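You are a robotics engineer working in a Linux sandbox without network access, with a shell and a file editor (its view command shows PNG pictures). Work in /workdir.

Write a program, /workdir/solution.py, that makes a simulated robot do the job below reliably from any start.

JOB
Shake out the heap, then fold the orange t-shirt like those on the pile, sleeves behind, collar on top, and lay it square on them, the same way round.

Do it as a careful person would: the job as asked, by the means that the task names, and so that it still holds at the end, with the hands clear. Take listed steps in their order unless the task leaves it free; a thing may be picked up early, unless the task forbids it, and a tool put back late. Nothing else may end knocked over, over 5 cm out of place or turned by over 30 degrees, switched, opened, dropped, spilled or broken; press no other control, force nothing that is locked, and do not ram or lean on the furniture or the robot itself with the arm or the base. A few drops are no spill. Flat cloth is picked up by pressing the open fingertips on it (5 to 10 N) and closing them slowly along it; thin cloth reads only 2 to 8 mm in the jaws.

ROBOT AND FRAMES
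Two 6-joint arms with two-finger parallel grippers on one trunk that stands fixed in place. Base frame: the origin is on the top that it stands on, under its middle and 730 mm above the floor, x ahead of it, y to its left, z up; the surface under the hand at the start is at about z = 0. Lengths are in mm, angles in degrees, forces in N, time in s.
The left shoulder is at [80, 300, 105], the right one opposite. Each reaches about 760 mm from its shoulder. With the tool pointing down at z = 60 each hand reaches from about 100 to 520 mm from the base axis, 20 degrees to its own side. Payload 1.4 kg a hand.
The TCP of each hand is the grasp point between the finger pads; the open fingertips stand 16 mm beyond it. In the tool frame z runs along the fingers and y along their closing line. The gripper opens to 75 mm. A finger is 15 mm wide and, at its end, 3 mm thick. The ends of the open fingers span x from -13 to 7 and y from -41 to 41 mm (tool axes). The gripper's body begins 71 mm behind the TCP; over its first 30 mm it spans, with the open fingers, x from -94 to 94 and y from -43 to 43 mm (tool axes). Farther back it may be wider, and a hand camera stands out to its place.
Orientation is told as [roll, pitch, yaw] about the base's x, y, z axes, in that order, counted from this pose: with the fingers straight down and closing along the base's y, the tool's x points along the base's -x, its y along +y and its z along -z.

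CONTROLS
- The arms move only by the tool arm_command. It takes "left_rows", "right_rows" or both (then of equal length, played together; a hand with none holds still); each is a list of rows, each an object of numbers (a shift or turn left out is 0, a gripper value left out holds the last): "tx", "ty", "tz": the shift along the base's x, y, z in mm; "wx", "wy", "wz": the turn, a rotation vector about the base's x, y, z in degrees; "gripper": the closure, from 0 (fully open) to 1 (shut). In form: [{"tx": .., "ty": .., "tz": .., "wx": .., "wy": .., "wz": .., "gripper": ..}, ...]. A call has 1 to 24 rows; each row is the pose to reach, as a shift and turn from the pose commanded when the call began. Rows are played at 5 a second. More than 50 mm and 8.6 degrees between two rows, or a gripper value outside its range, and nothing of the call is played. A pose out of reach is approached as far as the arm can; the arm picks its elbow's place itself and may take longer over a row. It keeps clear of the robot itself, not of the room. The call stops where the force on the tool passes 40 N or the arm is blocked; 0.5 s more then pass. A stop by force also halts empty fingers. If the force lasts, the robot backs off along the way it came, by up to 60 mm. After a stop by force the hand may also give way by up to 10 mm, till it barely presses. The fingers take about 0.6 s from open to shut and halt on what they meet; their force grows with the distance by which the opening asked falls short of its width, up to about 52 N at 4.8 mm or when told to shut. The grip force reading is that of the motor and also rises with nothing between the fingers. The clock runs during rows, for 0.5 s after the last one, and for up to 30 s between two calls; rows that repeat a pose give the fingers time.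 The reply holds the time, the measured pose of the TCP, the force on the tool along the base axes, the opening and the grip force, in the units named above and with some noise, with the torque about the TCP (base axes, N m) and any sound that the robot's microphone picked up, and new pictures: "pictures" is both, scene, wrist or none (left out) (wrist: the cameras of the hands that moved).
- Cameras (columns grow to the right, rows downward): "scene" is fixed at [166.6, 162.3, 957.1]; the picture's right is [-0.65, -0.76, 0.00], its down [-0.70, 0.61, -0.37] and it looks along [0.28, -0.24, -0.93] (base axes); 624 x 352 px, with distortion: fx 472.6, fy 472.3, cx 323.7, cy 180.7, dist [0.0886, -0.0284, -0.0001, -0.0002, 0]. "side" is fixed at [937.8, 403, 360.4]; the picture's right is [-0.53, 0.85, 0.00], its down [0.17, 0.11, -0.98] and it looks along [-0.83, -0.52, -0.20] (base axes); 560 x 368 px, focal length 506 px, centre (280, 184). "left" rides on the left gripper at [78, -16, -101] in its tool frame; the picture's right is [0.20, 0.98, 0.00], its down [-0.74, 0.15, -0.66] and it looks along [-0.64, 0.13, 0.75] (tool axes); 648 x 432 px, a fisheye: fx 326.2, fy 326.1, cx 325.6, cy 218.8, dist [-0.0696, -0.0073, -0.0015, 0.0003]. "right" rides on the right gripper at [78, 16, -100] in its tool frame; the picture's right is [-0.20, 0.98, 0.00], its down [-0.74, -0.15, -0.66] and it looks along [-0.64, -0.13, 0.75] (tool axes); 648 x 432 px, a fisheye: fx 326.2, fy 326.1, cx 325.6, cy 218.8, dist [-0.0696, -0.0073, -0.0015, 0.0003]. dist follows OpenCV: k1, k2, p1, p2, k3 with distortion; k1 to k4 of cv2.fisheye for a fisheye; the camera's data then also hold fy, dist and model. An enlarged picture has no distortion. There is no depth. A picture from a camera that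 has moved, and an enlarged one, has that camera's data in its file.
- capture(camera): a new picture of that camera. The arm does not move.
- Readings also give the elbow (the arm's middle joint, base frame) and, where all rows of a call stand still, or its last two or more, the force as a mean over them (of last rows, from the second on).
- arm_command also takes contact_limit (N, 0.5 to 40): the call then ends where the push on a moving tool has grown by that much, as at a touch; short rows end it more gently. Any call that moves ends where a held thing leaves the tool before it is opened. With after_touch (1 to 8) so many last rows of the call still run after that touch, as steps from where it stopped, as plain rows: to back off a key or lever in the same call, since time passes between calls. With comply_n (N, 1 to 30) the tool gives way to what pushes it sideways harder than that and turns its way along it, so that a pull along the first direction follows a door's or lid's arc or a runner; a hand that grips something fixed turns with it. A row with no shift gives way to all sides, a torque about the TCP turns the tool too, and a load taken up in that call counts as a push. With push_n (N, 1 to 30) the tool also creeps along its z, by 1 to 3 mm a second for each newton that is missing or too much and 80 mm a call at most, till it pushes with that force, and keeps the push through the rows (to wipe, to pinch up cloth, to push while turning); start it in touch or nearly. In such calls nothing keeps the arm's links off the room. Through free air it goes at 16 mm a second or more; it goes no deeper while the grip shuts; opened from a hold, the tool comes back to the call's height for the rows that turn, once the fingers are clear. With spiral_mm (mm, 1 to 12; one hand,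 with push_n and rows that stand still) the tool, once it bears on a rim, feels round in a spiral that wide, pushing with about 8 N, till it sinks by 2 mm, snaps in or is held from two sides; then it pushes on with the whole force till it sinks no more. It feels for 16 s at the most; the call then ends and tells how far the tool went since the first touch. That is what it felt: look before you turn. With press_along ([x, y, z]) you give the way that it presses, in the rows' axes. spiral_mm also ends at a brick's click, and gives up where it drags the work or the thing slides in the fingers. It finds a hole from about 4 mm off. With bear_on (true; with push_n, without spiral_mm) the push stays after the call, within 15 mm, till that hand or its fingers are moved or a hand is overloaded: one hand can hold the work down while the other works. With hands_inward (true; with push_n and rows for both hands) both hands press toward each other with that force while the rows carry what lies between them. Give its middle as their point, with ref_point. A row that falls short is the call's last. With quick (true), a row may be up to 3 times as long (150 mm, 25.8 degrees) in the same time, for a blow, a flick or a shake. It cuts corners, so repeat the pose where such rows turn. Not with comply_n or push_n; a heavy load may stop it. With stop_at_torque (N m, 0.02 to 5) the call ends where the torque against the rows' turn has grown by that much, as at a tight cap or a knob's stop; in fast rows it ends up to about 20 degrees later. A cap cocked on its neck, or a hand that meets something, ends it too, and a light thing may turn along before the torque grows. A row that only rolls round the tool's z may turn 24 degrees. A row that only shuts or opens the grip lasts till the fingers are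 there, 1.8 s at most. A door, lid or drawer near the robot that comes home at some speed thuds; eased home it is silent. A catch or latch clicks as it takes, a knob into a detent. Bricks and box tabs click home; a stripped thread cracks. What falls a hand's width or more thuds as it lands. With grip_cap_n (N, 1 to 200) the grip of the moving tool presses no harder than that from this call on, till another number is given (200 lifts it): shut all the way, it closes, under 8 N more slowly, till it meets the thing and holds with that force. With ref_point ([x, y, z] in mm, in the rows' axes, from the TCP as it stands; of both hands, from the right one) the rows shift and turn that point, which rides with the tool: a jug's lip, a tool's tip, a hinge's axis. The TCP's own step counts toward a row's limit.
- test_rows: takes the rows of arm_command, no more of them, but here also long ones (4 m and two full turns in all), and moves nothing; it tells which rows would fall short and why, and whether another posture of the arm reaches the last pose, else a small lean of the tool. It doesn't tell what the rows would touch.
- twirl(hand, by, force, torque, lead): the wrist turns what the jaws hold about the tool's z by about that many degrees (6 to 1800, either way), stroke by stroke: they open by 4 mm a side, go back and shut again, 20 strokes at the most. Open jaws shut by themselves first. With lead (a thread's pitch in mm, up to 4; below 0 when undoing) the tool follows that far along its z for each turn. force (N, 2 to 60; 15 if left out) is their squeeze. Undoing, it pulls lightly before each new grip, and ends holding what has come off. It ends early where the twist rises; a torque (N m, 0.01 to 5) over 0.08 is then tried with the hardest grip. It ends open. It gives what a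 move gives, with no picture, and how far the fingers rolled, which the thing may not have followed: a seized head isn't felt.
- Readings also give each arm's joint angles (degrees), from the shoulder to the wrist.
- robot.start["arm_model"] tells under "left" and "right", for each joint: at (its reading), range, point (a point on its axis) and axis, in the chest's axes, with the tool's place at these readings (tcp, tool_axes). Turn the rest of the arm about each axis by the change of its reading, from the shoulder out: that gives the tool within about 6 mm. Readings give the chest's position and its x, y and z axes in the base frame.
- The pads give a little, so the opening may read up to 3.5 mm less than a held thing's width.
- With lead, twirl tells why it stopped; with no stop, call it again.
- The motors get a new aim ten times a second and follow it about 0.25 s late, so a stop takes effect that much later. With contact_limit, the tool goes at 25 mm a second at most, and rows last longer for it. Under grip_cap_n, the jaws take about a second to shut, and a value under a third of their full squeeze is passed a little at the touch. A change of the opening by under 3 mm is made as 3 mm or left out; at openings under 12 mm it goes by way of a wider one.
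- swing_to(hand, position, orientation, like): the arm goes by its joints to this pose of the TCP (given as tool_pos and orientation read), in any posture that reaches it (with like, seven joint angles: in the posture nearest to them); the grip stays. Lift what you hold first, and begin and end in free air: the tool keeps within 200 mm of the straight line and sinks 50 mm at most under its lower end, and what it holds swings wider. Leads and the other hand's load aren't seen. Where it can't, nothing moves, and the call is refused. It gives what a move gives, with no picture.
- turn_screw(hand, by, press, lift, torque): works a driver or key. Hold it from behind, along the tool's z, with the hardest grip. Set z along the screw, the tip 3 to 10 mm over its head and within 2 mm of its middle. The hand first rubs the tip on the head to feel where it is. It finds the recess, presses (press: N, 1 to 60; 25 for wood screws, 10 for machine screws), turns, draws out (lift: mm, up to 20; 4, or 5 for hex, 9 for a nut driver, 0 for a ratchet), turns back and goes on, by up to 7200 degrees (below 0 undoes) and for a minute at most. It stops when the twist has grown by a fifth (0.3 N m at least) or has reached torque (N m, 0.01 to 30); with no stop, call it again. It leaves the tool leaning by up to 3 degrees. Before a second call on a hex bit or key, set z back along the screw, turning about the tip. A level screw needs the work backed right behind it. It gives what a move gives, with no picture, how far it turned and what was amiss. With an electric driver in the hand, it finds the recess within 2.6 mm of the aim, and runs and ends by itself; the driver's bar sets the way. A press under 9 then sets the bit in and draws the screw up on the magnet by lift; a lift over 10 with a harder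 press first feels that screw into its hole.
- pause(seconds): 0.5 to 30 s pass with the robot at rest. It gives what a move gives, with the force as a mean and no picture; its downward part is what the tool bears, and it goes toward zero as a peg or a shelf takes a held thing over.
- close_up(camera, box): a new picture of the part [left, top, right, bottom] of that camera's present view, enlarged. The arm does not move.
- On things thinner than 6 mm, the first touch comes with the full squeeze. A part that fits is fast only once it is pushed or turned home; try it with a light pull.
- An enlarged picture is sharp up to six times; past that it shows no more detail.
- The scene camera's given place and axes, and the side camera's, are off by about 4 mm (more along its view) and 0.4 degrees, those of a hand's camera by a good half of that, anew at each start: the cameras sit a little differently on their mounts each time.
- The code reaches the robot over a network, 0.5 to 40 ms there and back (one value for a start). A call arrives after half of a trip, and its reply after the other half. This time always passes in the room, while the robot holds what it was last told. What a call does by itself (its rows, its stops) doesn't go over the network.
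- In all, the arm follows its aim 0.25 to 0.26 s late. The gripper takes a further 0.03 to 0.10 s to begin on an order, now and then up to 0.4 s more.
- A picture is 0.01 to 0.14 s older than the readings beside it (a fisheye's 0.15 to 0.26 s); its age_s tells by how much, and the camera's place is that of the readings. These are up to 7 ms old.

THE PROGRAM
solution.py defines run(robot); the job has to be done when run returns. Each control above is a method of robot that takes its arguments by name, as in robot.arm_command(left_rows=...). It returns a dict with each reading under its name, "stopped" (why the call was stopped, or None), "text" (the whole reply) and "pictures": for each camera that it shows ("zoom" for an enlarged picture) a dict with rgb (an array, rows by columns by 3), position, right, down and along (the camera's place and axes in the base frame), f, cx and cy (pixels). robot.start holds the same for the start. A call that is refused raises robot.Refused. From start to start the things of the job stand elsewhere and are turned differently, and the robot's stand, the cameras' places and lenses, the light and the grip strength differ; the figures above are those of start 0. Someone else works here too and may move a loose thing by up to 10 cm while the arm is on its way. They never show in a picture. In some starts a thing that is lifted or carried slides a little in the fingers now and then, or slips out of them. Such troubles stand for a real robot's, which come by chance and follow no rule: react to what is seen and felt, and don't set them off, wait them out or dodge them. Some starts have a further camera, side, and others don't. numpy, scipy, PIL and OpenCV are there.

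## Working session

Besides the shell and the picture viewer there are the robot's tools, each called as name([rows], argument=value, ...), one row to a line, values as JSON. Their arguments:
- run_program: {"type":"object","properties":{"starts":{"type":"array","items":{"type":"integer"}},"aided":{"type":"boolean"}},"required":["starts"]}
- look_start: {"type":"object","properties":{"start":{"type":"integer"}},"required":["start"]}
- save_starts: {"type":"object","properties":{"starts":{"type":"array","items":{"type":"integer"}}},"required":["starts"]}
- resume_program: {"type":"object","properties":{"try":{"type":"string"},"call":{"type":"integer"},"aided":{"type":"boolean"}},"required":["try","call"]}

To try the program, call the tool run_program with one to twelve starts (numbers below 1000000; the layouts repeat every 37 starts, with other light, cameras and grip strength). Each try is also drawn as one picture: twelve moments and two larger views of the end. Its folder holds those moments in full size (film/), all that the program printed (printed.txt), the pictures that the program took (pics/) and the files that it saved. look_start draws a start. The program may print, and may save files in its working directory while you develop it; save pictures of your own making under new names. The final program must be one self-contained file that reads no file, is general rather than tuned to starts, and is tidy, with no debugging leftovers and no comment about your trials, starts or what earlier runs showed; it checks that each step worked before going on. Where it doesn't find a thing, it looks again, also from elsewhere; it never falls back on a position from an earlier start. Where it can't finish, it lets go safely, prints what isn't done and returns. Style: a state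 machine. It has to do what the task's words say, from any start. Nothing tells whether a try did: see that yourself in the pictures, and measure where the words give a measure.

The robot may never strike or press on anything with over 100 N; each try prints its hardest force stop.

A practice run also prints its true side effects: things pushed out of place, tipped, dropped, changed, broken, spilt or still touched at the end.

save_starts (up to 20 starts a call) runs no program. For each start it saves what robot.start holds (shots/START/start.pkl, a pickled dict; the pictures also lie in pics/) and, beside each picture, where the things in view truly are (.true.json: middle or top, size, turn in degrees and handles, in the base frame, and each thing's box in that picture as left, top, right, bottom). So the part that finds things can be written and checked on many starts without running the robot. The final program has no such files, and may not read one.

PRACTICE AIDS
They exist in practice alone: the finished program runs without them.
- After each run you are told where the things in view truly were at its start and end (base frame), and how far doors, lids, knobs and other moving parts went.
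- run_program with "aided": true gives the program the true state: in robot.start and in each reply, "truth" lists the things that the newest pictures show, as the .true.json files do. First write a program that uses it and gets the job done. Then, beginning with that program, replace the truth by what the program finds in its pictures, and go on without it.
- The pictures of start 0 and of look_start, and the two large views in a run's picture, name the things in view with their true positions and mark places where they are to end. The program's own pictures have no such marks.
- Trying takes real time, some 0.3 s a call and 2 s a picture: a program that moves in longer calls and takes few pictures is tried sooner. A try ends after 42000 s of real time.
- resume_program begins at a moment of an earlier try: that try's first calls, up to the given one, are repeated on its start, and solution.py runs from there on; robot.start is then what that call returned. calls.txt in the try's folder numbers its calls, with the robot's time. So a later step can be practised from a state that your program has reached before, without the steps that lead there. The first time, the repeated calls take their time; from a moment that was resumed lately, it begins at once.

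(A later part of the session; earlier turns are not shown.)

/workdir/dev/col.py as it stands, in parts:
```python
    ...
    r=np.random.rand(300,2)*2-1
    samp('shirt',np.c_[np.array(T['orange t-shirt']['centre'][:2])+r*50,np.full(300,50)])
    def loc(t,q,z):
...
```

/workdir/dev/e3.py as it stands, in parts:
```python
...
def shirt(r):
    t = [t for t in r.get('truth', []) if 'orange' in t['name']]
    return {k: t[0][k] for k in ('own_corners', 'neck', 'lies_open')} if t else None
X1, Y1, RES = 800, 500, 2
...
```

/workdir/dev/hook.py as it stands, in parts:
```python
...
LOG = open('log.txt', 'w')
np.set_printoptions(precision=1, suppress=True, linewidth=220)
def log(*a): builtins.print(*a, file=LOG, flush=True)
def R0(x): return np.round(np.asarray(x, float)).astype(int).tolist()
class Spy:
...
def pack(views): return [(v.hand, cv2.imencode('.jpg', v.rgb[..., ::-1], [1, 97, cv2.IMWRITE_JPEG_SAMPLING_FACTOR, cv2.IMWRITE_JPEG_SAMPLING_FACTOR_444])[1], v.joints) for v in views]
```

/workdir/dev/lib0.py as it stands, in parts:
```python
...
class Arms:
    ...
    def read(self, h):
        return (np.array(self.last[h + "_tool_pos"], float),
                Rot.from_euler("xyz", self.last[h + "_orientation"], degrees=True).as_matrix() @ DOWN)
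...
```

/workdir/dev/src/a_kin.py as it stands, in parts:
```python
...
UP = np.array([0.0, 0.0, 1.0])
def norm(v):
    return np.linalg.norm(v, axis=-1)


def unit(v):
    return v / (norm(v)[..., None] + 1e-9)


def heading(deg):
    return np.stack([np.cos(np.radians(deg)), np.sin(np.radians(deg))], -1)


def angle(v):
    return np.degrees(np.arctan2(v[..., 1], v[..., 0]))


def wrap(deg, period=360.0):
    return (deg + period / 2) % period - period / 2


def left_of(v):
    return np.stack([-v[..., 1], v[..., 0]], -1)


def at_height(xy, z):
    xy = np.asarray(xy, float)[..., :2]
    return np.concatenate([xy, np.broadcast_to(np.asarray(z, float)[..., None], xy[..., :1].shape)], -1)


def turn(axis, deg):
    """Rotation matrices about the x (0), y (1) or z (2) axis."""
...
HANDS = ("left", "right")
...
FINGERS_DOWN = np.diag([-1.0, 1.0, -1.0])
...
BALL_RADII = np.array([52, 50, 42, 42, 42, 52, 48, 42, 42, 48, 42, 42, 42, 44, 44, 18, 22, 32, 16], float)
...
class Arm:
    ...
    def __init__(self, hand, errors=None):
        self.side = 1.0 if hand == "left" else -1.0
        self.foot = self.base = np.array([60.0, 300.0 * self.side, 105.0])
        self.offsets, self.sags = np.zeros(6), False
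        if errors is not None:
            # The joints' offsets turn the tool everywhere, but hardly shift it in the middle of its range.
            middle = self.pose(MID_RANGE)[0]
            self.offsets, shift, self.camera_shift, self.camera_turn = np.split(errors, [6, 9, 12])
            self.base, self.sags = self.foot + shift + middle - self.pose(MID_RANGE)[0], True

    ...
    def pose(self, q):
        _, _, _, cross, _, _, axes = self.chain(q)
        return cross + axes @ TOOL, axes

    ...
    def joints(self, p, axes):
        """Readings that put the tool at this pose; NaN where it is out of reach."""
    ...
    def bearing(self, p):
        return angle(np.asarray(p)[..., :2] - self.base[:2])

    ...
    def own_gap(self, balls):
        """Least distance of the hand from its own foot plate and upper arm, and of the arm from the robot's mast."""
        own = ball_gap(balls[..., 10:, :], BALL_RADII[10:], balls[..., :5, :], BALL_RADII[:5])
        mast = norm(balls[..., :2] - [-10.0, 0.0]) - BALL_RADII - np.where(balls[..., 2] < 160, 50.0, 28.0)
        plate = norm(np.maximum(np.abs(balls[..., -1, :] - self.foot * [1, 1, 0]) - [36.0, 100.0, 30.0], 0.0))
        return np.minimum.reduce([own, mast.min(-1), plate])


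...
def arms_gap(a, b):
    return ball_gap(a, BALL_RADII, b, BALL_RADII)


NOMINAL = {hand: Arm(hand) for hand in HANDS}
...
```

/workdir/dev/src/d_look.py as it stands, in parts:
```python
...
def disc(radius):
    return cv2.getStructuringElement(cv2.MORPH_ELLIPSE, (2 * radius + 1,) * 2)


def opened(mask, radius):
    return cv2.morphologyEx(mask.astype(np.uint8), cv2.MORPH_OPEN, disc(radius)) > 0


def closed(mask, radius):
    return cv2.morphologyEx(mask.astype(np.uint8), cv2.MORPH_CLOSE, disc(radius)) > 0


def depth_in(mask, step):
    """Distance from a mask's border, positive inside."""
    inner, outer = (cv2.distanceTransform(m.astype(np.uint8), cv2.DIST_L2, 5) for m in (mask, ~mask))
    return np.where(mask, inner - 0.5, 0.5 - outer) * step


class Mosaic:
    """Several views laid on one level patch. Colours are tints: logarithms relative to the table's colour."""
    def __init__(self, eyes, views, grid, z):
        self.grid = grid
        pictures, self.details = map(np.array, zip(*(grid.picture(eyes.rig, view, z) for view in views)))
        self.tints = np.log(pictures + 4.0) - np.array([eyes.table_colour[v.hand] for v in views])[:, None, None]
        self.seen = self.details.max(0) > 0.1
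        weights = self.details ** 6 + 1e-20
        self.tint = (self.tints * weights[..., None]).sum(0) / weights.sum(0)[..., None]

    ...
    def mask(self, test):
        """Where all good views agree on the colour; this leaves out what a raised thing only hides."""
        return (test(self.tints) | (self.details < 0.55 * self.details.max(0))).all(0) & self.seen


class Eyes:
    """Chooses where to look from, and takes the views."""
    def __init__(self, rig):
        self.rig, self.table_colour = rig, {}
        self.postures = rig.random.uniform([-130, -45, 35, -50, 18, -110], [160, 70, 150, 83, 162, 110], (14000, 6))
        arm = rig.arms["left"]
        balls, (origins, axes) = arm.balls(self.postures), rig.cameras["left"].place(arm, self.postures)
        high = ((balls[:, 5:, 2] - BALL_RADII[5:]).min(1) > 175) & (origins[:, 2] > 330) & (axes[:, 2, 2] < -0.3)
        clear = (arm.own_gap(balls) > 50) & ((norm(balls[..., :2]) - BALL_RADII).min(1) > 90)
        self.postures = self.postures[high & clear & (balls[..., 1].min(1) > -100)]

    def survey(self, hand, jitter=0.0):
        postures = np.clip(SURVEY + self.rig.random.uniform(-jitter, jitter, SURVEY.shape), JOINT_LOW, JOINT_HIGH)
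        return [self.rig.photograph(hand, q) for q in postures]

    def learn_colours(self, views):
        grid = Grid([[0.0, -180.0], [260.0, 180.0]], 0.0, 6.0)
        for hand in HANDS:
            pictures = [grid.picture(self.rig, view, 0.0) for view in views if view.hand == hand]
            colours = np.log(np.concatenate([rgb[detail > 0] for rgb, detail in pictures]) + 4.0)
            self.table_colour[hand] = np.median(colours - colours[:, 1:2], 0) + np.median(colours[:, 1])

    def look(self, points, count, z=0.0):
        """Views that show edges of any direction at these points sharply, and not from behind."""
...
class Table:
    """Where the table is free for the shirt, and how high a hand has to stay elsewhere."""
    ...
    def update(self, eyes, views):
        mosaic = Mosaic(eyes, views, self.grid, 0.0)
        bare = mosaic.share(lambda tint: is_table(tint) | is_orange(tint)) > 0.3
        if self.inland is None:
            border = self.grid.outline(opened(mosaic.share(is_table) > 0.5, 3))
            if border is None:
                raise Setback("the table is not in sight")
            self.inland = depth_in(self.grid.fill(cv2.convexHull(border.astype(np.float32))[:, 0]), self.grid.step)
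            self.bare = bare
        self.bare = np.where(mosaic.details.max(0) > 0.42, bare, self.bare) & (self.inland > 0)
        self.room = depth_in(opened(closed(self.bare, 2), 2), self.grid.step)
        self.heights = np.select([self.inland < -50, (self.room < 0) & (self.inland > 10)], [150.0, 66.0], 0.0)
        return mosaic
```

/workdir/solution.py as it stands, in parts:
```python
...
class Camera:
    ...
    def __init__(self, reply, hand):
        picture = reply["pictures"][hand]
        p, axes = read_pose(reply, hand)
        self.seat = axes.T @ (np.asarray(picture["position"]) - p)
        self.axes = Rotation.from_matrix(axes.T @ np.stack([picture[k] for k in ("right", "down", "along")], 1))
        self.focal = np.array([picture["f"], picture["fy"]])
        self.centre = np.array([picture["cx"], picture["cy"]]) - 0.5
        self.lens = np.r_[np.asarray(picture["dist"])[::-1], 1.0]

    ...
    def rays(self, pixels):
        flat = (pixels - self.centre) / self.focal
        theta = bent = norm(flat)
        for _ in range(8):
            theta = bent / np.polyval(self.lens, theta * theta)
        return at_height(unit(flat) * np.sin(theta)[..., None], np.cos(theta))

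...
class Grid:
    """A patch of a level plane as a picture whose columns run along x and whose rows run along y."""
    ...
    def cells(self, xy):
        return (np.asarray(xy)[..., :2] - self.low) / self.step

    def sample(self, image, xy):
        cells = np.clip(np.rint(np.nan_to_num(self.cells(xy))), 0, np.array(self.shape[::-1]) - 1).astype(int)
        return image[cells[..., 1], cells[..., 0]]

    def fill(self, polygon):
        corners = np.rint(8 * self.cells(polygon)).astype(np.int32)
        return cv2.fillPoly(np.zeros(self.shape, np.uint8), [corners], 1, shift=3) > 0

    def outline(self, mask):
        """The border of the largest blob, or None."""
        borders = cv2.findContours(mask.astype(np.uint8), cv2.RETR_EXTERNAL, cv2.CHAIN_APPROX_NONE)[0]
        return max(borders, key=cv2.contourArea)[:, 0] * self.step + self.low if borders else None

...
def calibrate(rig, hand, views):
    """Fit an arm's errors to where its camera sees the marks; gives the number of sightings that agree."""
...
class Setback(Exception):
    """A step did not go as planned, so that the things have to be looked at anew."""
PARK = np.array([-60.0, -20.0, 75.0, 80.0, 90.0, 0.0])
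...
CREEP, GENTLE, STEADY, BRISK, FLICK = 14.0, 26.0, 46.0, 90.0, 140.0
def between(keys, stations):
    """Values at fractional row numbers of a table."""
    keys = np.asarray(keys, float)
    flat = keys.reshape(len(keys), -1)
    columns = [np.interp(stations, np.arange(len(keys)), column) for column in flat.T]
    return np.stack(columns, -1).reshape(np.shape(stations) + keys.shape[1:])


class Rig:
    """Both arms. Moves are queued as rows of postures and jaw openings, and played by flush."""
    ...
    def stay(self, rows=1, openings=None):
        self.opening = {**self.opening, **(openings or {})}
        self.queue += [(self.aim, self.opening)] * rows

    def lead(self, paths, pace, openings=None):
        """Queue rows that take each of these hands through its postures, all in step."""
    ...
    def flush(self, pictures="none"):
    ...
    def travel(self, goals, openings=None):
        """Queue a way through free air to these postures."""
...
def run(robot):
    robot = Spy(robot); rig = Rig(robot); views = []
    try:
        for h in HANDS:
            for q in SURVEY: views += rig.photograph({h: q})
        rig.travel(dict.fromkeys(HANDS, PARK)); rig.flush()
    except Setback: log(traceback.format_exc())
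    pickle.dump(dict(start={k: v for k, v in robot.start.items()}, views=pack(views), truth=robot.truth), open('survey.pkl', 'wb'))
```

View /workdir/dev/m.png

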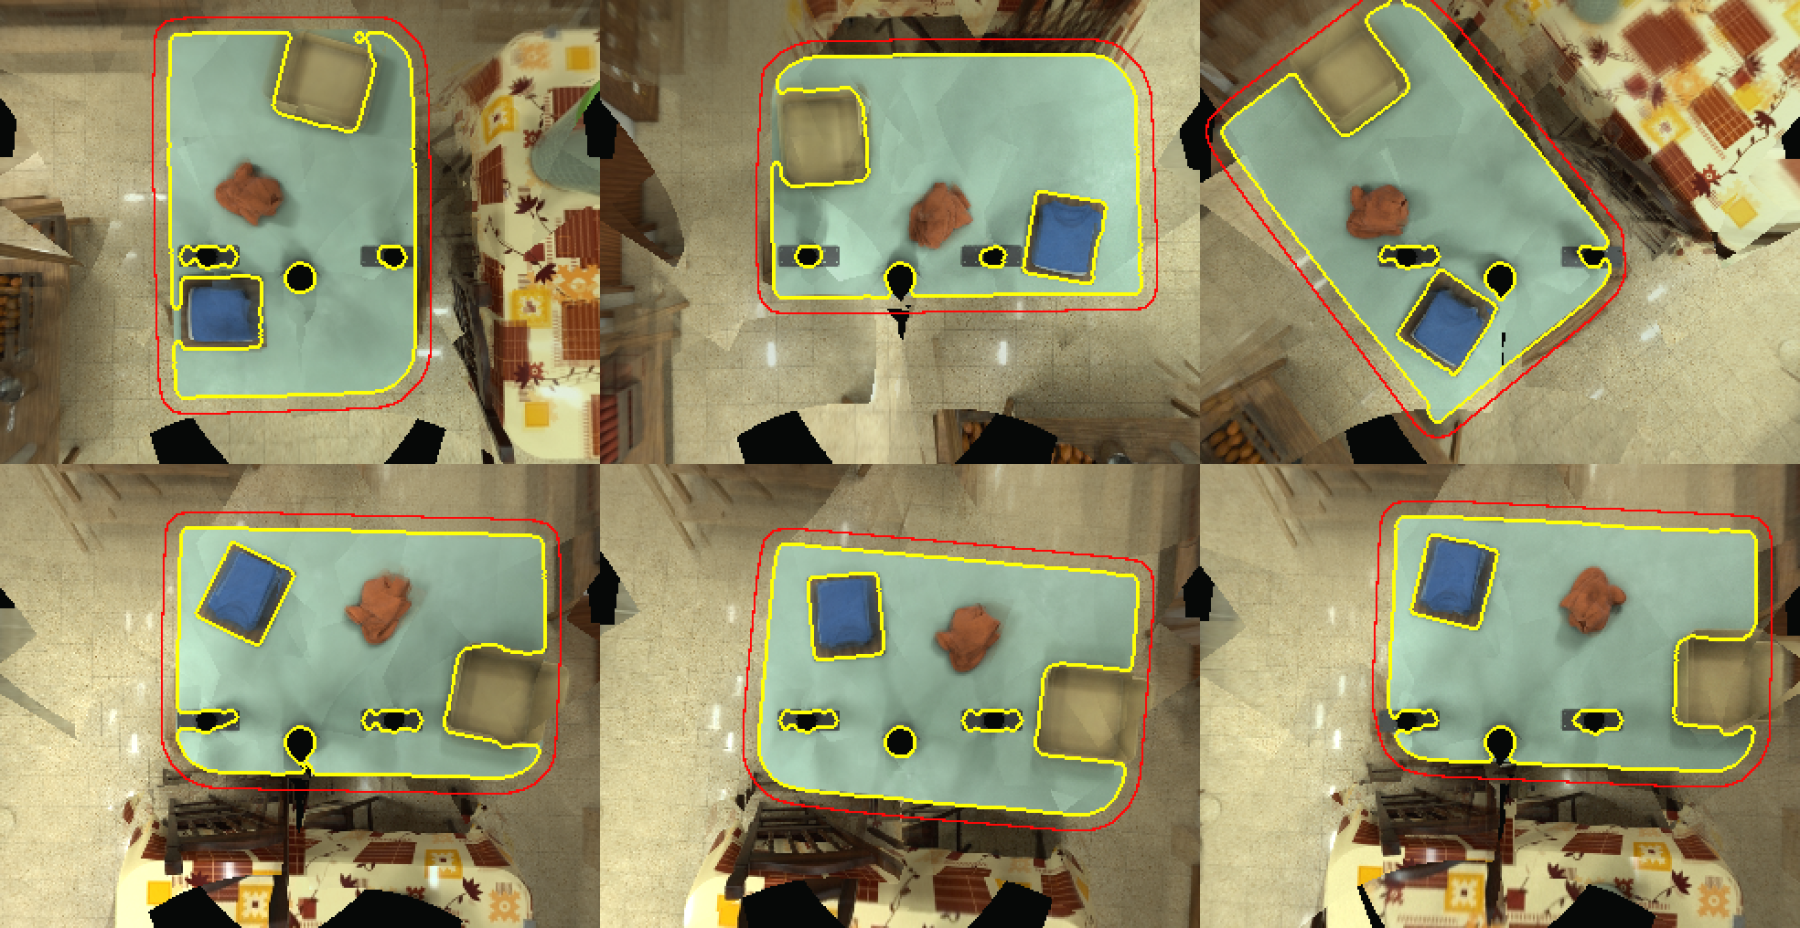

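```bash
cd /workdir && python3 - <<'E'
s=open('dev/src/d_look.py').read()
s=s.replace("(14000, 6)","(45000, 6)")
s=s.replace('''        self.room = depth_in(opened(closed(self.bare, 2), 2), self.grid.step)
        self.heights = np.select([self.inland < -50, (self.room < 0) & (self.inland > 10)], [150.0, 66.0], 0.0)
''','''        plates = (np.abs(np.abs(self.grid.points - [60.0, 0.0]) - [0.0, 300.0]) < [40.0, 104.0]).all(-1)
        free = opened(closed(self.bare | plates, 2), 2)
        self.room = depth_in(free & ~plates, self.grid.step)
        heights = np.select([self.inland < -80, ~free & (self.inland > 10)], [150.0, 66.0], 0.0)
        self.heights = cv2.dilate(heights, disc(5))
''')
open('dev/src/d_look.py','w').write(s)
E
cat > dev/src/e_hold.py <<'E'
# ---------------------------------------------------------------- pinching and carrying

FINGERTIP = np.array([-3.0, 0.0, 16.0])
HOVER = 115.0
PRESS = 9.0
HELD_WIDTH = 0.9
# Where a pose is out of reach the hand gives way: it tilts away from its shoulder, and twists. Least first.
GIVES = sorted(itertools.product(range(-24, 112, 4), range(-75, 76, 15)), key=lambda g: abs(g[0]) + 3 * abs(g[1]))


@dataclass
class Stroke:
    """What one hand does: it pinches at the first point of a way, and lets go at the last."""
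    way: np.ndarray             # places of the fingertips
    across: np.ndarray          # heading of the line in which the fingers close, for all points or for each
    leeway: float = 90.0        # by how much that heading may be off
    keep: np.ndarray = 1.0      # share of this deviation that stays at each point
    slant: np.ndarray = 0.0     # how far the fingers point along that heading instead of down
    opening: float = 45.0
    wipe: np.ndarray = 0.0      # shift of the opened fingers before they rise

    def stations(self):
        """The way with its approach and retreat, and the heading, keep and slant at each of these places."""
        wiped = self.way[-1] + self.wipe
        approach = [at_height(self.way[0], HOVER), self.way[0] + 22.0 * UP, self.way[0] - PRESS * UP]
        retreat = [wiped, wiped + 30.0 * UP, at_height(wiped, max(HOVER, wiped[2] + 60.0))]
        values = (np.pad(np.broadcast_to(v, len(self.way)), (2, 3), "edge") for v in (self.across, self.keep, self.slant))
        return np.vstack([approach, self.way[1:], retreat]), *values


def giving_postures(arm, tips, axes):
    """Postures with the fingertips at these places, as near to these axes as may be, and how far they are off."""
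    postures, off = np.full((len(tips), 6), np.nan), np.zeros(len(tips))
    facing, open_ = turn(2, arm.bearing(tips)), np.arange(len(tips))
    local = facing.transpose(0, 2, 1) @ axes
    for tilt, twist in GIVES:
        tried = facing[open_] @ (turn(1, -tilt) @ turn(2, twist)) @ local[open_]
        q = arm.joints(tips[open_] - tried @ FINGERTIP, tried)
        good = ~np.isnan(q[:, 0])
        if good.any():
            good[good] = arm.own_gap(arm.balls(q[good])) > 24.0
        postures[open_[good]], off[open_[good]], open_ = q[good], abs(tilt) + 2 * abs(twist), open_[~good]
        if not len(open_):
            break
    return postures, off


class Hands:
    """Plans and makes strokes, with one hand or with both in step."""

    def __init__(self, rig, table):
        self.rig, self.table = rig, table

    def clear(self, arm, postures):
        balls = arm.balls(np.nan_to_num(postures))
        over = balls[..., 9:17, 2] - BALL_RADII[9:17] - self.table.grid.sample(self.table.heights, balls[..., 9:17, :])
        return ~np.isnan(postures[..., 0]) & (over.min(-1) > -PRESS) & (arm.own_gap(balls) > 18.0)

    def options(self, hand, stroke, grasp=None):
        """Ways to make a stroke, best first: (cost, grasp, postures). A grasp is (half turn, deviation, lean)."""
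        arm, (tips, across, keep, slant) = self.rig.arms[hand], stroke.stations()
        deviations = np.arange(-(stroke.leeway // 10), stroke.leeway // 10 + 1) * 10
        grasps = np.array([grasp] if grasp else list(itertools.product((90, -90), deviations, range(-42, 43, 7))))
        half, deviation, lean = grasps.T[..., None]
        axes = turn(2, across) @ turn(1, -slant) @ turn(2, half + keep * deviation) @ turn(1, -lean) @ FINGERS_DOWN
        costs = (grasps[:, 1] / 30.0) ** 2 + (grasps[:, 2] / 25.0) ** 2
        able = self.clear(arm, arm.joints(tips[1:3] - axes[:, 1:3] @ FINGERTIP, axes[:, 1:3])).all(1)
        order = np.argsort(costs)
        best = np.concatenate([order[able[order] & (grasps[order, 0] == half)][:14] for half in (90, -90)])
        if not len(best):
            return []
        postures, off = giving_postures(arm, np.tile(tips, (len(best), 1)), axes[best].reshape(-1, 3, 3))
        postures, off = postures.reshape(len(best), -1, 6), off.reshape(len(best), -1)
        middles = (postures[:, 1:] + postures[:, :-1]) / 2
        able = self.clear(arm, postures).all(1) & self.clear(arm, middles).all(1)
        able &= np.abs(np.nan_to_num(postures[:, 1:] - middles)).max((1, 2)) < 30.0
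        costs = costs[best] + off.mean(1) / 30.0 + (off[:, -4] / 25.0) ** 2
        return [(costs[i], tuple(grasps[best[i]]), postures[i]) for i in np.argsort(costs) if able[i]]

    def plan(self, strokes, grasps=None):
        """The best options for these strokes with which the arms stay apart, by hand; None if there are none."""
        choices = []
        for hand, stroke in strokes.items():
            options = self.options(hand, stroke, grasps and grasps[hand])
            if not options:
                return None
            choices.append([Option(*option, self.rig.arms[hand].balls(option[2]), stroke) for option in options])
        for chosen in sorted(itertools.product(*choices), key=lambda options: sum(o.cost for o in options)):
            if len(chosen) == 1 or arms_gap(chosen[0].balls, chosen[1].balls).min() > 14.0:
                return dict(zip(strokes, chosen))
        return None

    def pinch(self, plan):
        """Press the open fingertips on the cloth and close them."""
        self.rig.travel({**dict.fromkeys(HANDS, PARK), **{h: o.postures[0] for h, o in plan.items()}},
                        {h: o.stroke.opening for h, o in plan.items()})
        self.rig.stay()
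        self.advance(plan, slice(1, 2), STEADY)
        self.advance(plan, slice(2, 3), CREEP)
        for share in (1.0, 0.65, 0.3, 0.0):
            self.rig.stay(1, {h: share * o.stroke.opening for h, o in plan.items()})
        self.check_hold(plan)

    def advance(self, plan, part, pace):
        self.rig.lead({hand: option.postures[part] for hand, option in plan.items()}, pace)

    def check_hold(self, plan):
        self.rig.flush()
        if any(self.rig.width(hand) < HELD_WIDTH for hand in plan):
            raise Setback("a hand is empty")

    def carry(self, plan, pace):
        self.advance(plan, slice(3, -3), pace)
        self.check_hold(plan)

    def let_go(self, plan):
        self.rig.stay(2, {hand: self.rig.width(hand) + 24.0 for hand in plan})
        self.advance(plan, slice(-3, -1), GENTLE)
        self.advance(plan, slice(-1, None), STEADY)
        self.rig.flush()

    def make(self, plan, pace):
        self.pinch(plan)
        self.carry(plan, pace)
        self.let_go(plan)

    def set_down(self):
        """From any state: lower what a hand still holds, open, and rise."""
        for hand in HANDS:
            tip, axes = self.rig.arms[hand].pose(self.rig.aim[hand])
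            holds = self.rig.opening[hand] == 0 and self.rig.width(hand) >= HELD_WIDTH
            floor = self.table.grid.sample(self.table.heights, tip) + 30.0
            for heights in ([np.linspace(tip[2], min(tip[2], floor), 8)] if holds else []) + [None]:
                if heights is None:
                    self.rig.stay(2, {hand: 50.0})
                    tip, axes = self.rig.arms[hand].pose(self.rig.aim[hand])
                    heights = np.linspace(tip[2], max(tip[2], HOVER + 30.0), 3)
                tips = at_height([tip + axes @ FINGERTIP] * len(heights), heights)
                postures, _ = giving_postures(self.rig.arms[hand], tips, np.array([axes] * len(tips)))
                postures = postures[np.cumprod(self.clear(self.rig.arms[hand], postures)) > 0]
                if len(postures):
                    self.rig.lead({hand: postures}, STEADY)
        self.rig.flush()


@dataclass
class Option:
    cost: float
    grasp: tuple
    postures: np.ndarray
    balls: np.ndarray
    stroke: Stroke


E
cat > dev/src/f_spread.py <<'E'
# ---------------------------------------------------------------- shaking out

SHAKE_HEIGHT, HANG_HEIGHT = 490.0, 425.0


def dense(keys, count):
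    """A table with `count` rows on each of its legs."""
    return between(keys, np.arange(count * (len(keys) - 1) + 1) / count)


@dataclass
class Lane:
    """A strip of table along which the hanging shirt is drawn toward the robot."""
    end: np.ndarray
    bearing: float
    run: float

    def place(self, hand, span, out, z):
        along = heading(self.bearing)
        return at_height(self.end + np.multiply.outer(out, along) + NOMINAL[hand].side * span / 2 * left_of(along), z)


def find_lanes(table, span, shape):
    """Lanes, best first, for cloth held by this span; shape lists (out, aside, weight) of where it will lie."""
    ends = Grid([[90.0, -390.0], [330.0, 390.0]], 0.0, 15.0).points.reshape(-1, 2)
    ends, bearings = np.repeat(ends, 13, 0), np.tile(np.linspace(-48, 48, 13), len(ends))
    along, aside = heading(bearings), heading(bearings + 90)
    spots = ends[:, None] + shape[:, :1] * along[:, None] + shape[:, 1:2] * aside[:, None]
    costs = (np.maximum(25.0 - table.grid.sample(table.room, spots), 0.0) / 25.0) ** 2 @ shape[:, 2]
    runs = np.full(len(ends), 450.0)
    for arm in NOMINAL.values():
        hand = ends + arm.side * span / 2 * aside
        offset = hand - arm.foot[:2]
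        plate = norm(np.maximum(np.abs(offset) - [36.0, 100.0], 0.0))
        cramped = [150 - norm(offset), 45 - plate, 135 - norm(hand), 30 - table.grid.sample(table.room, hand)]
        costs += (np.maximum(cramped, 0.0) ** 2).sum(0) / 50.0
        runs = np.minimum(runs, np.sqrt(np.maximum(665.0 ** 2 - (offset * aside).sum(1) ** 2, 0)) - (offset * along).sum(1))
        far = ends + shape[:, 0].max() * along + arm.side * 130.0 * aside
        costs += (np.maximum(norm(far - arm.foot[:2]) - 500.0, 0.0) / 70.0) ** 2
    costs += ((450.0 - runs) / 40.0) ** 2 + (bearings / 60.0) ** 2
    for _ in range(4):
        i = costs.argmin()
        yield Lane(ends[i], bearings[i], runs[i])
        costs[(norm(ends - ends[i]) < 25) & (np.abs(bearings - bearings[i]) < 20)] = np.inf


def lay_down(lane, hand, span):
    share = np.linspace(1.0, 0.0, 9)
    return lane.place(hand, span, lane.run * share, 10.0 + (HANG_HEIGHT - 10.0) * share ** 1.25)


def plan_spread(hands, points, span, shape):
    """A plan to take the shirt at two points (left hand, right hand), lift it over a lane and lay it along it."""
    facing = angle(points[0] - points[1]) - 90.0
    for lane in find_lanes(hands.table, span, shape):
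        strokes = {}
        for hand, point in zip(HANDS, points):
            # The line between the hands turns about its middle, so that the cloth is not pulled on the way.
            share = np.linspace(0.0, 1.0, 7)
            across = facing + wrap(lane.bearing - facing) * share
            middles = between([np.mean(points, 0), lane.place(hand, 0.0, 0.6 * lane.run, 0.0)[:2]], share)
            aside = NOMINAL[hand].side * (norm(points[0] - points[1]) / 2 - 8.0 * share[:, None]) * heading(across + 90)
            lift = at_height(middles + aside, 70.0 + (SHAKE_HEIGHT - 70.0) * share ** 0.7)
            way = np.vstack([at_height(point, 0.0), lift, lay_down(lane, hand, span)])
            strokes[hand] = Stroke(way, np.pad(across, (1, 9), "edge"), keep=np.pad(1 - share, (1, 9), "edge"),
                                   wipe=at_height(-20.0 * heading(lane.bearing), 0.0))
        plan = hands.plan(strokes)
        if plan:
            return plan, lane
    return None


def spread(hands, plan, lane, span=None):
    """Lift the shirt, draw it taut (to span, if that is known), shake it and lay it down."""
    rig, grasps = hands.rig, {hand: option.grasp for hand, option in plan.items()}

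    def onward(ways):
        strokes = {h: replace(o.stroke, way=np.vstack([o.stroke.way[:8], ways(h)])) for h, o in plan.items()}
        strokes = {h: replace(s, across=s.across[:len(s.way)], keep=s.keep[:len(s.way)]) for h, s in strokes.items()}
        return hands.plan(strokes, grasps)

    def aloft(width, moves, pace):
        further = onward(lambda hand: [lane.place(hand, width, 0.6 * lane.run + out, SHAKE_HEIGHT + up) for out, up in moves])
        for i in range(len(moves) if further else 0):
            hands.advance(further, slice(10 + i, 11 + i), pace)
        return further

    hands.pinch(plan)
    hands.advance(plan, slice(3, 4), STEADY)
    hands.advance(plan, slice(4, 10), 70.0)
    hands.check_hold(plan)
    width = norm(plan["left"].stroke.way[7] - plan["right"].stroke.way[7])
    while True:
        lag = norm(np.subtract(*(rig.arms[h].pose(rig.aim[h])[0] for h in HANDS))) - norm(rig.place("left") - rig.place("right"))
        if lag > 20.0 or width >= (span or 520.0) or not aloft(min(width + 36.0, span or 520.0), [(0, 0)], STEADY):
            break
        width = min(width + 36.0, span or 520.0)
        hands.check_hold(plan)
    width -= 2.0 * max(lag - 8.0, 0.0)
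    aloft(width, [(-50, -80), (40, 0), (-50, -80), (40, 0)], FLICK)
    for shift, narrowing in itertools.product((0.0, 30.0, 60.0), (0.0, 30.0)):
        moved = replace(lane, end=lane.end + shift * heading(lane.bearing), run=lane.run - 1.5 * shift)
        further = onward(lambda hand: lay_down(moved, hand, width - narrowing))
        if further:
            break
    plan = further or plan
    hands.advance(plan, slice(10, 11), 70.0)
    hands.advance(plan, slice(11, -3), STEADY)
    hands.check_hold(plan)
    hands.let_go(plan)


def plan_fetch(hands, hand, point, lane):
    """A plan to lift the shirt by one point and draw it across the lane, where both hands reach it."""
    middle = min(0.45 * lane.run, 170.0)
    keys = [at_height(point, 0.0), at_height(point + [40.0, 0.0], 260.0), lane.place(hand, -200.0, middle, SHAKE_HEIGHT),
            lane.place(hand, 300.0, middle, 25.0)]
    way = dense(keys, 6)
    return hands.plan({hand: Stroke(way, np.unwrap(NOMINAL[hand].bearing(way), period=360.0) + 90.0)})


E
cat > dev/src/g_shirt.py <<'E'
# ---------------------------------------------------------------- the shirt as seen

class Sight:
    """The shirt's outline on a level at height z."""

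    def __init__(self, eyes, views, around, z):
        self.views, self.grid = views, Grid(around, 150.0, 2.0)
        self.mosaic = Mosaic(eyes, views, self.grid, z)
        self.outline = self.grid.outline(opened(closed(self.mosaic.mask(is_orange), 3), 1))
        if self.outline is None or len(self.outline) < 120:
            raise Setback("the shirt is not where it was")
        self.mask = self.grid.fill(self.outline)
        self.points = self.grid.points[self.mask]
        self.area = len(self.points) * self.grid.step ** 2
        self.whole = self.grid.sample(depth_in(np.pad(self.mosaic.seen[1:-1, 1:-1], 1), 2.0), self.outline).min() > 4

    def within(self, tip, radius=36.0):
        """A place for a pinch: the middle of the cloth near a point of the outline."""
        return self.points[norm(self.points - tip) < radius].mean(0)

    def nearest(self, point):
        return self.outline[norm(self.outline - point).argmin()]


def look_at_shirt(eyes, around, z=3.0, count=3):
    around = np.asarray(around, float)[:, :2]
    views = []
    for _ in range(3):
        grid = Grid(around, 30.0, 50.0)
        near = depth_in(grid.fill(cv2.convexHull(around.astype(np.float32))[:, 0]), grid.step) > -30
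        views += eyes.look(grid.points[near], count, z)
        sight = Sight(eyes, views, around, z)
        if sight.whole:
            break
        around, count = sight.outline + 40.0 * unit(sight.outline - sight.points.mean(0)), 2
    return sight


E
cat >> dev/hook.py <<'E'
def top(im): return np.ascontiguousarray(np.swapaxes(im, 0, 1)[::-1, ::-1, ::-1]).clip(0, 255).astype('u1')
def errors_of(rig): return {h: a.errors for h, a in rig.arms.items()}
NLOOK = [0]
def save_sight(robot, eyes, sight, tag='', marks=(), lines=()):
    n = NLOOK[0]; NLOOK[0] += 1; t = robot.truth.get('orange t-shirt')
    log('LOOK', n, tag, 'call', robot.n, 'area %.0f' % sight.area, t and {k: R0(t[k]) if k != 'lies_open' else t[k] for k in ('own_corners', 'neck', 'top_z', 'lies_open') if k in t})
    pickle.dump(dict(views=pack(sight.views), outline=sight.outline, truth=dict(robot.truth), errors=errors_of(eyes.rig), colour=eyes.table_colour, tag=tag, call=robot.n), open('look%02d.pkl' % n, 'wb'))
    im = (np.exp(sight.mosaic.tint) * [140, 168, 146] * sight.mosaic.seen[..., None]).clip(0, 255).astype('u1')
    for l in lines: cv2.polylines(im, [(sight.grid.cells(l) * 8).astype('i4')], False, (255, 255, 255), 1, 16, 3)
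    for i, m in enumerate(marks): cv2.circle(im, tuple(sight.grid.cells(m).astype(int).tolist()), 4, ((0, 0, 255), (0, 255, 0), (0, 0, 0))[min(i, 2)], -1)
    c = sight.grid.cells((sight.outline.min(0) + sight.outline.max(0)) / 2); im = top(cv2.getRectSubPix(im, (300, 300), tuple(np.round(c) + .5)))
    cv2.putText(im, tag, (3, 294), 0, 0.42, (0, 0, 0), 1, 16); cv2.imwrite('v%02d.jpg' % n, im, [1, 93])
E
sed -i 's/            middle = self.pose(MID_RANGE)\[0\]/            self.errors, middle = errors, self.pose(MID_RANGE)[0]/' dev/src/a_kin.py
cat > dev/e6.py <<'E'
HEAPISH = np.array([[0, 150, 1], [0, -150, 1], [120, 170, 1], [120, -170, 1], [250, 130, 1], [250, -130, 1], [340, 60, .5], [340, -60, .5], [150, 0, 2]], float)
def shape_of(sleeve):
    return np.array([[u, v, 1.5] for u in (0, 100, 200, 300, 385) for v in (-150, 0, 150)] + [[sleeve + d, v, 0.25] for d in (-30, 30) for v in (-225, 225)], float)
def setup(robot):
    rig = Rig(robot); eyes = Eyes(rig); views = []
    for h in HANDS:
        views += eyes.survey(h); log('CAL', h, calibrate(rig, h, views), rig.arms[h].errors)
    eyes.learn_colours(views); table = Table(); m = table.update(eyes, views)
    pickle.dump(dict(start=dict(robot.start), views=pack(views), truth=dict(robot.truth), errors=errors_of(rig), colour=eyes.table_colour, table={k: v for k, v in table.__dict__.items() if k != 'grid'}), open('survey.pkl', 'wb'))
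    return rig, eyes, table, table.grid.outline((m.share(is_orange) > 0.6) & (table.inland > 0))
def printed(s):
    t = s.mosaic.tint; inner = depth_in(s.mask, 2) > 8
    return int(((t[..., 1] > np.median(t[..., 1][inner]) + 0.4) & inner).sum()) * 4
def arc(a, b, h, z1=12.0):
    s = np.linspace(0, np.pi, 8)
    return at_height(a + np.outer((1 - np.cos(s)) / 2 * 0.6 + 0.4 * s / np.pi, b - a), h * np.sin(s) + z1 * s / np.pi)
def run(robot):
    robot = Spy(robot); var = int(robot.start['pictures']['scene']['position'][2] * 10)
    try: main(robot, var)
    except Exception: log(traceback.format_exc())
def main(robot, var):
    rig, eyes, table, around = setup(robot); hands = Hands(rig, table); last = None; held = None; flat = False
    log('VARIANT', var % 3, var // 3 % 2)
    for it in range(9):
        s = look_at_shirt(eyes, around); T = robot.truth['orange t-shirt']; C = np.array(T['own_corners'])[:, :2]; neck = np.array(T['neck'][:2])
        front = printed(s) > 300; hem = C[:2].mean(0); ax = unit(neck - hem); cand = []; depth = depth_in(s.mask, 2)
        if T['lies_open'] > 0.8 and not front and held in ('hem', 'sh') and norm(neck - hem) > 350 and norm(C[0] - C[1]) > 270: flat = True; break
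        if (s.grid.sample(depth, C[:2]) < 14).all() and norm(C[0] - C[1]) > 180:
            cand.append((3, 'hem', [s.within(s.nearest(c)) for c in C[:2]], 270., shape_of(300)))
        if T['lies_open'] > 0.66 and norm(neck - hem) > 330:
            P = [neck - 32 * ax + k * 125 * left_of(ax) for k in (1, -1)]; P = [s.within(s.nearest(p + 25 * ax), 40) for p in P]
            cand.append((2.9, 'sh', P, norm(P[0] - P[1]) + 10, shape_of(80)))
        hull = cv2.approxPolyDP(cv2.convexHull(s.outline.astype('f4')), 22, True)[:, 0].astype(float)
        if last is None:
            for a, b in itertools.combinations(hull, 2): cand.append((norm(a - b) / 500, 'tips', [s.within(a), s.within(b)], None, HEAPISH))
        else:
            lane, ends, fresh = last; lobe = s.within(s.outline[(s.outline @ heading(lane.bearing)).argmax()])
            for i, e in enumerate(ends): cand.append((1 + (i == fresh), 'lobe', [lobe, s.within(s.outline[(s.outline @ unit(e - s.points.mean(0)) - 0.5 * norm(s.outline - e)).argmax()])], None, HEAPISH))
        opts = []
        for sc, kind, P, span, shape in cand:
            for o in (1, -1):
                Q = P[::o]; facing = angle(Q[0] - Q[1]) - 90; flips = (s.points.mean(0) - Q[0]) @ heading(facing) < 0
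                if abs(wrap(facing)) < 125 and norm(Q[0] - Q[1]) > 110 and all(110 < norm(q - NOMINAL[h].foot[:2]) < 660 for h, q in zip(HANDS, Q)):
                    opts.append((sc + (0.5 * (flips == front) + 0.2 * flips if span else 0) - abs(wrap(facing)) / 1000, kind, Q, span, shape, o))
        done = False; t0 = time.process_time()
        try:
            for sc, kind, Q, span, shape, o in sorted(opts, key=lambda x: -x[0])[:6]:
                r = plan_spread(hands, np.array(Q), span or max(380., norm(Q[0] - Q[1])), shape)
                log('PLAN', kind, R0(Q), r and (r[1], [(o.grasp, round(o.cost, 1)) for o in r[0].values()]), 'cpu %.1f' % (time.process_time() - t0))
                if r:
                    save_sight(robot, eyes, s, kind + ' front' * front, Q); done = True; lane = r[1]; held = None; last = None
                    around = [lane.place(h, 460, u, 0) for h in HANDS for u in (0, 390)]
                    spread(hands, *r, span); held = kind
                    last = (lane, [rig.place(h)[:2] for h in HANDS], (0 if o == 1 else 1) if kind == 'lobe' else -1); break
            if not done:
                lane = next(find_lanes(table, 380., HEAPISH)); last = held = None
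                for tip in sorted(hull, key=lambda p: -norm(p - s.points.mean(0))):
                    p = s.within(tip); h = min(HANDS, key=lambda h: abs(norm(p - NOMINAL[h].foot[:2]) - 300)); plan = plan_fetch(hands, h, p, lane)
                    if plan: break
                save_sight(robot, eyes, s, 'fetch', [p]); around = [lane.place(h, 460, u, 0) for h in HANDS for u in (50, 290)]; hands.make(plan, 70.)
        except Setback as e:
            log('SETBACK', e); hands.set_down(); around = np.vstack([np.array(around)[:, :2], s.outline])
    if not flat: return save_sight(robot, eyes, look_at_shirt(eyes, around), 'gave up')
    sl = 25.0 * (var // 3 % 2)
    for side in (1, -1):
        for what in (('hem', 'sleeve'), ('sleeve', 'hem'), ('mid', 'sleeve'))[var % 3] + ('any',):
            out = side * left_of(ax); u = (s.outline - hem) @ ax; v = (s.outline - hem) @ out
            sel = dict(hem=abs(u - 25) < 4, sleeve=u > 220, mid=abs(u - 150) < 4, any=(u > 20) & (u < 370))[what]
            i = np.flatnonzero(sel)[v[sel].argmax()]
            if v[i] < 104: continue
            a = s.outline[i] - 14 * out; r = v[i] - 14 - 90; b = a - (2 * r - 6) * out
            st = Stroke(arc(a, b, 0.75 * r + 5), angle(-out), 40., slant=np.linspace(sl, -sl, 8), opening=40., wipe=at_height(-25 * out, 0.))
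            plans = [p for p in (hands.plan({h: st}) for h in HANDS) if p] or [p for p in (hands.plan({h: replace(st, slant=0., leeway=90.)}) for h in HANDS) if p]
            save_sight(robot, eyes, s, 'tuck %s sl%d' % (what, sl), [a, b], [[hem + 90 * out, hem + 90 * out + 400 * ax]])
            if not plans: log('NO PLAN'); continue
            plan = min(plans, key=lambda p: sum(o.cost for o in p.values())); log('TUCK', what, [(h, o.grasp) for h, o in plan.items()])
            try: hands.make(plan, GENTLE)
            except Setback as e: log('SETBACK', e); hands.set_down()
            s = look_at_shirt(eyes, s.outline)
    save_sight(robot, eyes, s, 'end')
E
cat >> dev/fake.py <<'E'
import cv2
class Painter(Fake):
    """renders a flat picture of the table for the hand cameras"""
    def __init__(s,S,start,polys):
        super().__init__(S,start); s.g=S['Grid']([[-700,-1000],[1000,1000]],0,2.); s.polys=polys; s.cams={h:S['Camera'](s.start,h) for h in S['HANDS']}
        s.rays={h:c.rays(np.moveaxis(np.indices((432,648))[::-1],0,-1).astype(float)) for h,c in s.cams.items()}
    def capture(s,camera):
        S=s.S; im=np.zeros(s.g.shape+(3,),'u1'); im[:]=(180,160,120)
        for p,c in s.polys+[([[24,y-100],[96,y-100],[96,y+100],[24,y+100]],(50,50,55)) for y in(300,-300)]: im[s.g.fill(np.array(p,float))]=c
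        o,a=s.cams[camera].place(S['Arm'](camera,np.zeros(15)),S['read_joints'](s.r,camera)); w=s.rays[camera]@a.T; P=o+w*(o[2]/np.maximum(-w[...,2:],1e-3))
        return dict(s.r,pictures={camera:dict(rgb=cv2.remap(im,s.g.cells(P).astype('f4'),None,1))})
E
cat > dev/tfake.py <<'E'
import sys,os; sys.path.insert(0,'/workdir/dev'); from fake import *
os.chdir('/tmp/w'); exec(compile(open('/workdir/solution.py').read(),'/workdir/solution.py','exec'))
def rect(t): return np.array(t['centre'][:2])+np.array([[1,1],[1,-1],[-1,-1],[-1,1]])*t['size'][:2]/2@turn(2,t['yaw'])[:2,:2].T
s=int(sys.argv[1]); f=Painter(globals(),s,[]); T={t['name']:t for t in f.start['truth']}; o=T['orange t-shirt']; shirt=np.array(o['corners'])[:,:2]
if len(sys.argv)>2:
    H=np.array([[0,150],[245,145],[225,195],[320,235],[375,150],[400,55],[390,0]],float); shirt=np.vstack([H,H[::-1]*[1,-1]])+[130,-250]
    o.update(own_corners=[[130,-100,0],[130,-400,0],[450,-15,0],[450,-485,0]],neck=[520,-250,0],lies_open=1)
f.polys=[([[-150,420],[650,420],[650,-800],[-150,-800]],(140,168,146)),(rect(T['linen board']),(120,95,70)),(rect(T['folded blue t-shirt']),(60,90,140)),(rect(T['small wash basket']),(170,150,100)),(shirt,(170,90,55))]
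run(f)
E
cat dev/src/*.py dev/hook.py dev/e6.py > solution.py; time python3 dev/tfake.py 0; grep -v "^  #" /tmp/w/log.txt | cut -c1-250 | head -20;  python3 dev/tfake.py 31 flat; grep -v "^  #" /tmp/w/log.txt | cut -c1-250 | grep -v LOOK | head -20
```

```text
CAL left 16 [ 0.   0.2 -0.  -0.   0.  -0.   0.2 -0.1  1.7 -0.2  0.2 -0.4  0.   0.  -0. ]
CAL right 16 [ 0.   0.2 -0.1 -0.   0.  -0.   0.2  0.1  1.6 -0.1 -0.2 -0.5 -0.   0.   0. ]
VARIANT 1 0
PLAN tips [[376, -153], [415, -314]] (Lane(end=array([ 195., -180.]), bearing=np.float64(16.0), run=np.float64(450.0)), [((np.float64(-90.0), np.float64(10.0), np.float64(21.0)), np.float64(1.5)), ((np.float64(90.0), np.float64(0.0), np.float64(0.0))
LOOK 0 tips call 74 area 22252 {'own_corners': [[386, -284, 2], [380, -221, 1], [374, -143, 1], [458, -262, 1]], 'neck': [379, -210, 51], 'top_z': 102, 'lies_open': 0.2}
PLAN lobe [[373, -155], [473, -245]] (Lane(end=array([ 195., -180.]), bearing=np.float64(16.0), run=np.float64(450.0)), [((np.float64(-90.0), np.float64(0.0), np.float64(28.0)), np.float64(1.8)), ((np.float64(-90.0), np.float64(-10.0), np.float64(-14
LOOK 1 lobe call 97 area 22480 {'own_corners': [[386, -284, 2], [380, -221, 1], [374, -143, 1], [458, -262, 1]], 'neck': [379, -210, 51], 'top_z': 102, 'lies_open': 0.2}
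PLAN lobe [[358, -279], [473, -245]] None cpu 0.7
PLAN lobe [[375, -152], [473, -245]] (Lane(end=array([ 195., -180.]), bearing=np.float64(16.0), run=np.float64(450.0)), [((np.float64(-90.0), np.float64(0.0), np.float64(28.0)), np.float64(1.8)), ((np.float64(-90.0), np.float64(-10.0), np.float64(-14
LOOK 2 lobe call 121 area 22480 {'own_corners': [[386, -284, 2], [380, -221, 1], [374, -143, 1], [458, -262, 1]], 'neck': [379, -210, 51], 'top_z': 102, 'lies_open': 0.2}
PLAN lobe [[358, -279], [473, -245]] None cpu 0.7
PLAN lobe [[375, -152], [473, -245]] (Lane(end=array([ 195., -180.]), bearing=np.float64(16.0), run=np.float64(450.0)), [((np.float64(-90.0), np.float64(0.0), np.float64(28.0)), np.float64(1.8)), ((np.float64(-90.0), np.float64(-10.0), np.float64(-14
LOOK 3 lobe call 144 area 22480 {'own_corners': [[386, -284, 2], [380, -221, 1], [374, -143, 1], [458, -262, 1]], 'neck': [379, -210, 51], 'top_z': 102, 'lies_open': 0.2}
PLAN lobe [[358, -279], [473, -245]] None cpu 0.7
PLAN lobe [[375, -152], [473, -245]] (Lane(end=array([ 195., -180.]), bearing=np.float64(16.0), run=np.float64(450.0)), [((np.float64(-90.0), np.float64(0.0), np.float64(28.0)), np.float64(1.8)), ((np.float64(-90.0), np.float64(-10.0), np.float64(-14
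LOOK 4 lobe call 168 area 22480 {'own_corners': [[386, -284, 2], [380, -221, 1], [374, -143, 1], [458, -262, 1]], 'neck': [379, -210, 51], 'top_z': 102, 'lies_open': 0.2}
PLAN lobe [[358, -279], [473, -245]] None cpu 0.7
PLAN lobe [[375, -152], [473, -245]] (Lane(end=array([ 195., -180.]), bearing=np.float64(16.0), run=np.float64(450.0)), [((np.float64(-90.0), np.float64(0.0), np.float64(28.0)), np.float64(1.8)), ((np.float64(-90.0), np.float64(-10.0), np.float64(-14
LOOK 5 lobe call 192 area 22480 {'own_corners': [[386, -284, 2], [380, -221, 1], [374, -143, 1], [458, -262, 1]], 'neck': [379, -210, 51], 'top_z': 102, 'lies_open': 0.2}
PLAN lobe [[358, -279], [473, -245]] None cpu 0.7
CAL left 16 [ 0.   0.2 -0.1 -0.   0.  -0.   0.2 -0.1  1.6 -0.1  0.1 -0.5  0.   0.  -0. ]
CAL right 16 [-0.   0.1  0.  -0.1  0.  -0.   0.2  0.2  1.7  0.  -0.1 -0.3 -0.   0.   0. ]
VARIANT 1 1
PLAN hem [[145, -116], [146, -385]] (Lane(end=array([ 150., -225.]), bearing=np.float64(24.0), run=np.float64(450.0)), [((np.float64(-90.0), np.float64(0.0), np.float64(21.0)), np.float64(7.4)), ((np.float64(90.0), np.float64(-50.0), np.float64(-21.0
TUCK sleeve [('right', (np.float64(90.0), np.float64(10.0), np.float64(21.0)))]
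TUCK hem [('right', (np.float64(90.0), np.float64(-10.0), np.float64(0.0)))]
TUCK any [('right', (np.float64(90.0), np.float64(0.0), np.float64(21.0)))]
TUCK sleeve [('right', (np.float64(-90.0), np.float64(0.0), np.float64(7.0)))]
NO PLAN
TUCK any [('right', (np.float64(-90.0), np.float64(0.0), np.float64(7.0)))]
real	0m19.688s
user	0m23.679s
sys	0m0.713s
```

```bash
cd /workdir && python3 - <<'E'
s=open('dev/src/f_spread.py').read()
s=s.replace("        costs += (np.maximum(cramped, 0.0) ** 2).sum(0) / 50.0\n","""        edge = ends[:, None] + np.linspace(-135, 135, 7)[:, None] * aside[:, None]
        cramped.append(130 - norm(edge - arm.foot[:2]).min(1))
        costs += (np.maximum(cramped, 0.0) ** 2).sum(0) / 50.0
""")
open('dev/src/f_spread.py','w').write(s)
s=open('dev/src/e_hold.py').read()
s=s.replace("tuple(grasps[best[i]])","tuple(grasps[best[i]].tolist())")
open('dev/src/e_hold.py','w').write(s)
s=open('dev/hook.py').read()
s=s.replace("linewidth=220)","linewidth=220, legacy='1.25')")
open('dev/hook.py','w').write(s)
E
cat dev/src/*.py dev/hook.py dev/e6.py > solution.py; python3 dev/tfake.py 31 flat; grep -v "^  #" /tmp/w/log.txt | cut -c1-250 | grep -v LOOK | head -5
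```

```text
CAL left 16 [ 0.   0.2 -0.1 -0.   0.  -0.   0.2 -0.1  1.6 -0.1  0.1 -0.5  0.   0.  -0. ]
CAL right 16 [-0.   0.1  0.  -0.1  0.  -0.   0.2  0.2  1.7  0.  -0.1 -0.3 -0.   0.   0. ]
VARIANT 1 1
PLAN hem [[145, -116], [146, -385]] (Lane(end=array([ 90., -15.]), bearing=-16.0, run=450.0), [((-90.0, 0.0, 21.0), 1.3), ((90.0, -50.0, -21.0), 11.1)]) cpu 0.2
TUCK sleeve [('right', (90.0, 10.0, 21.0))]
```

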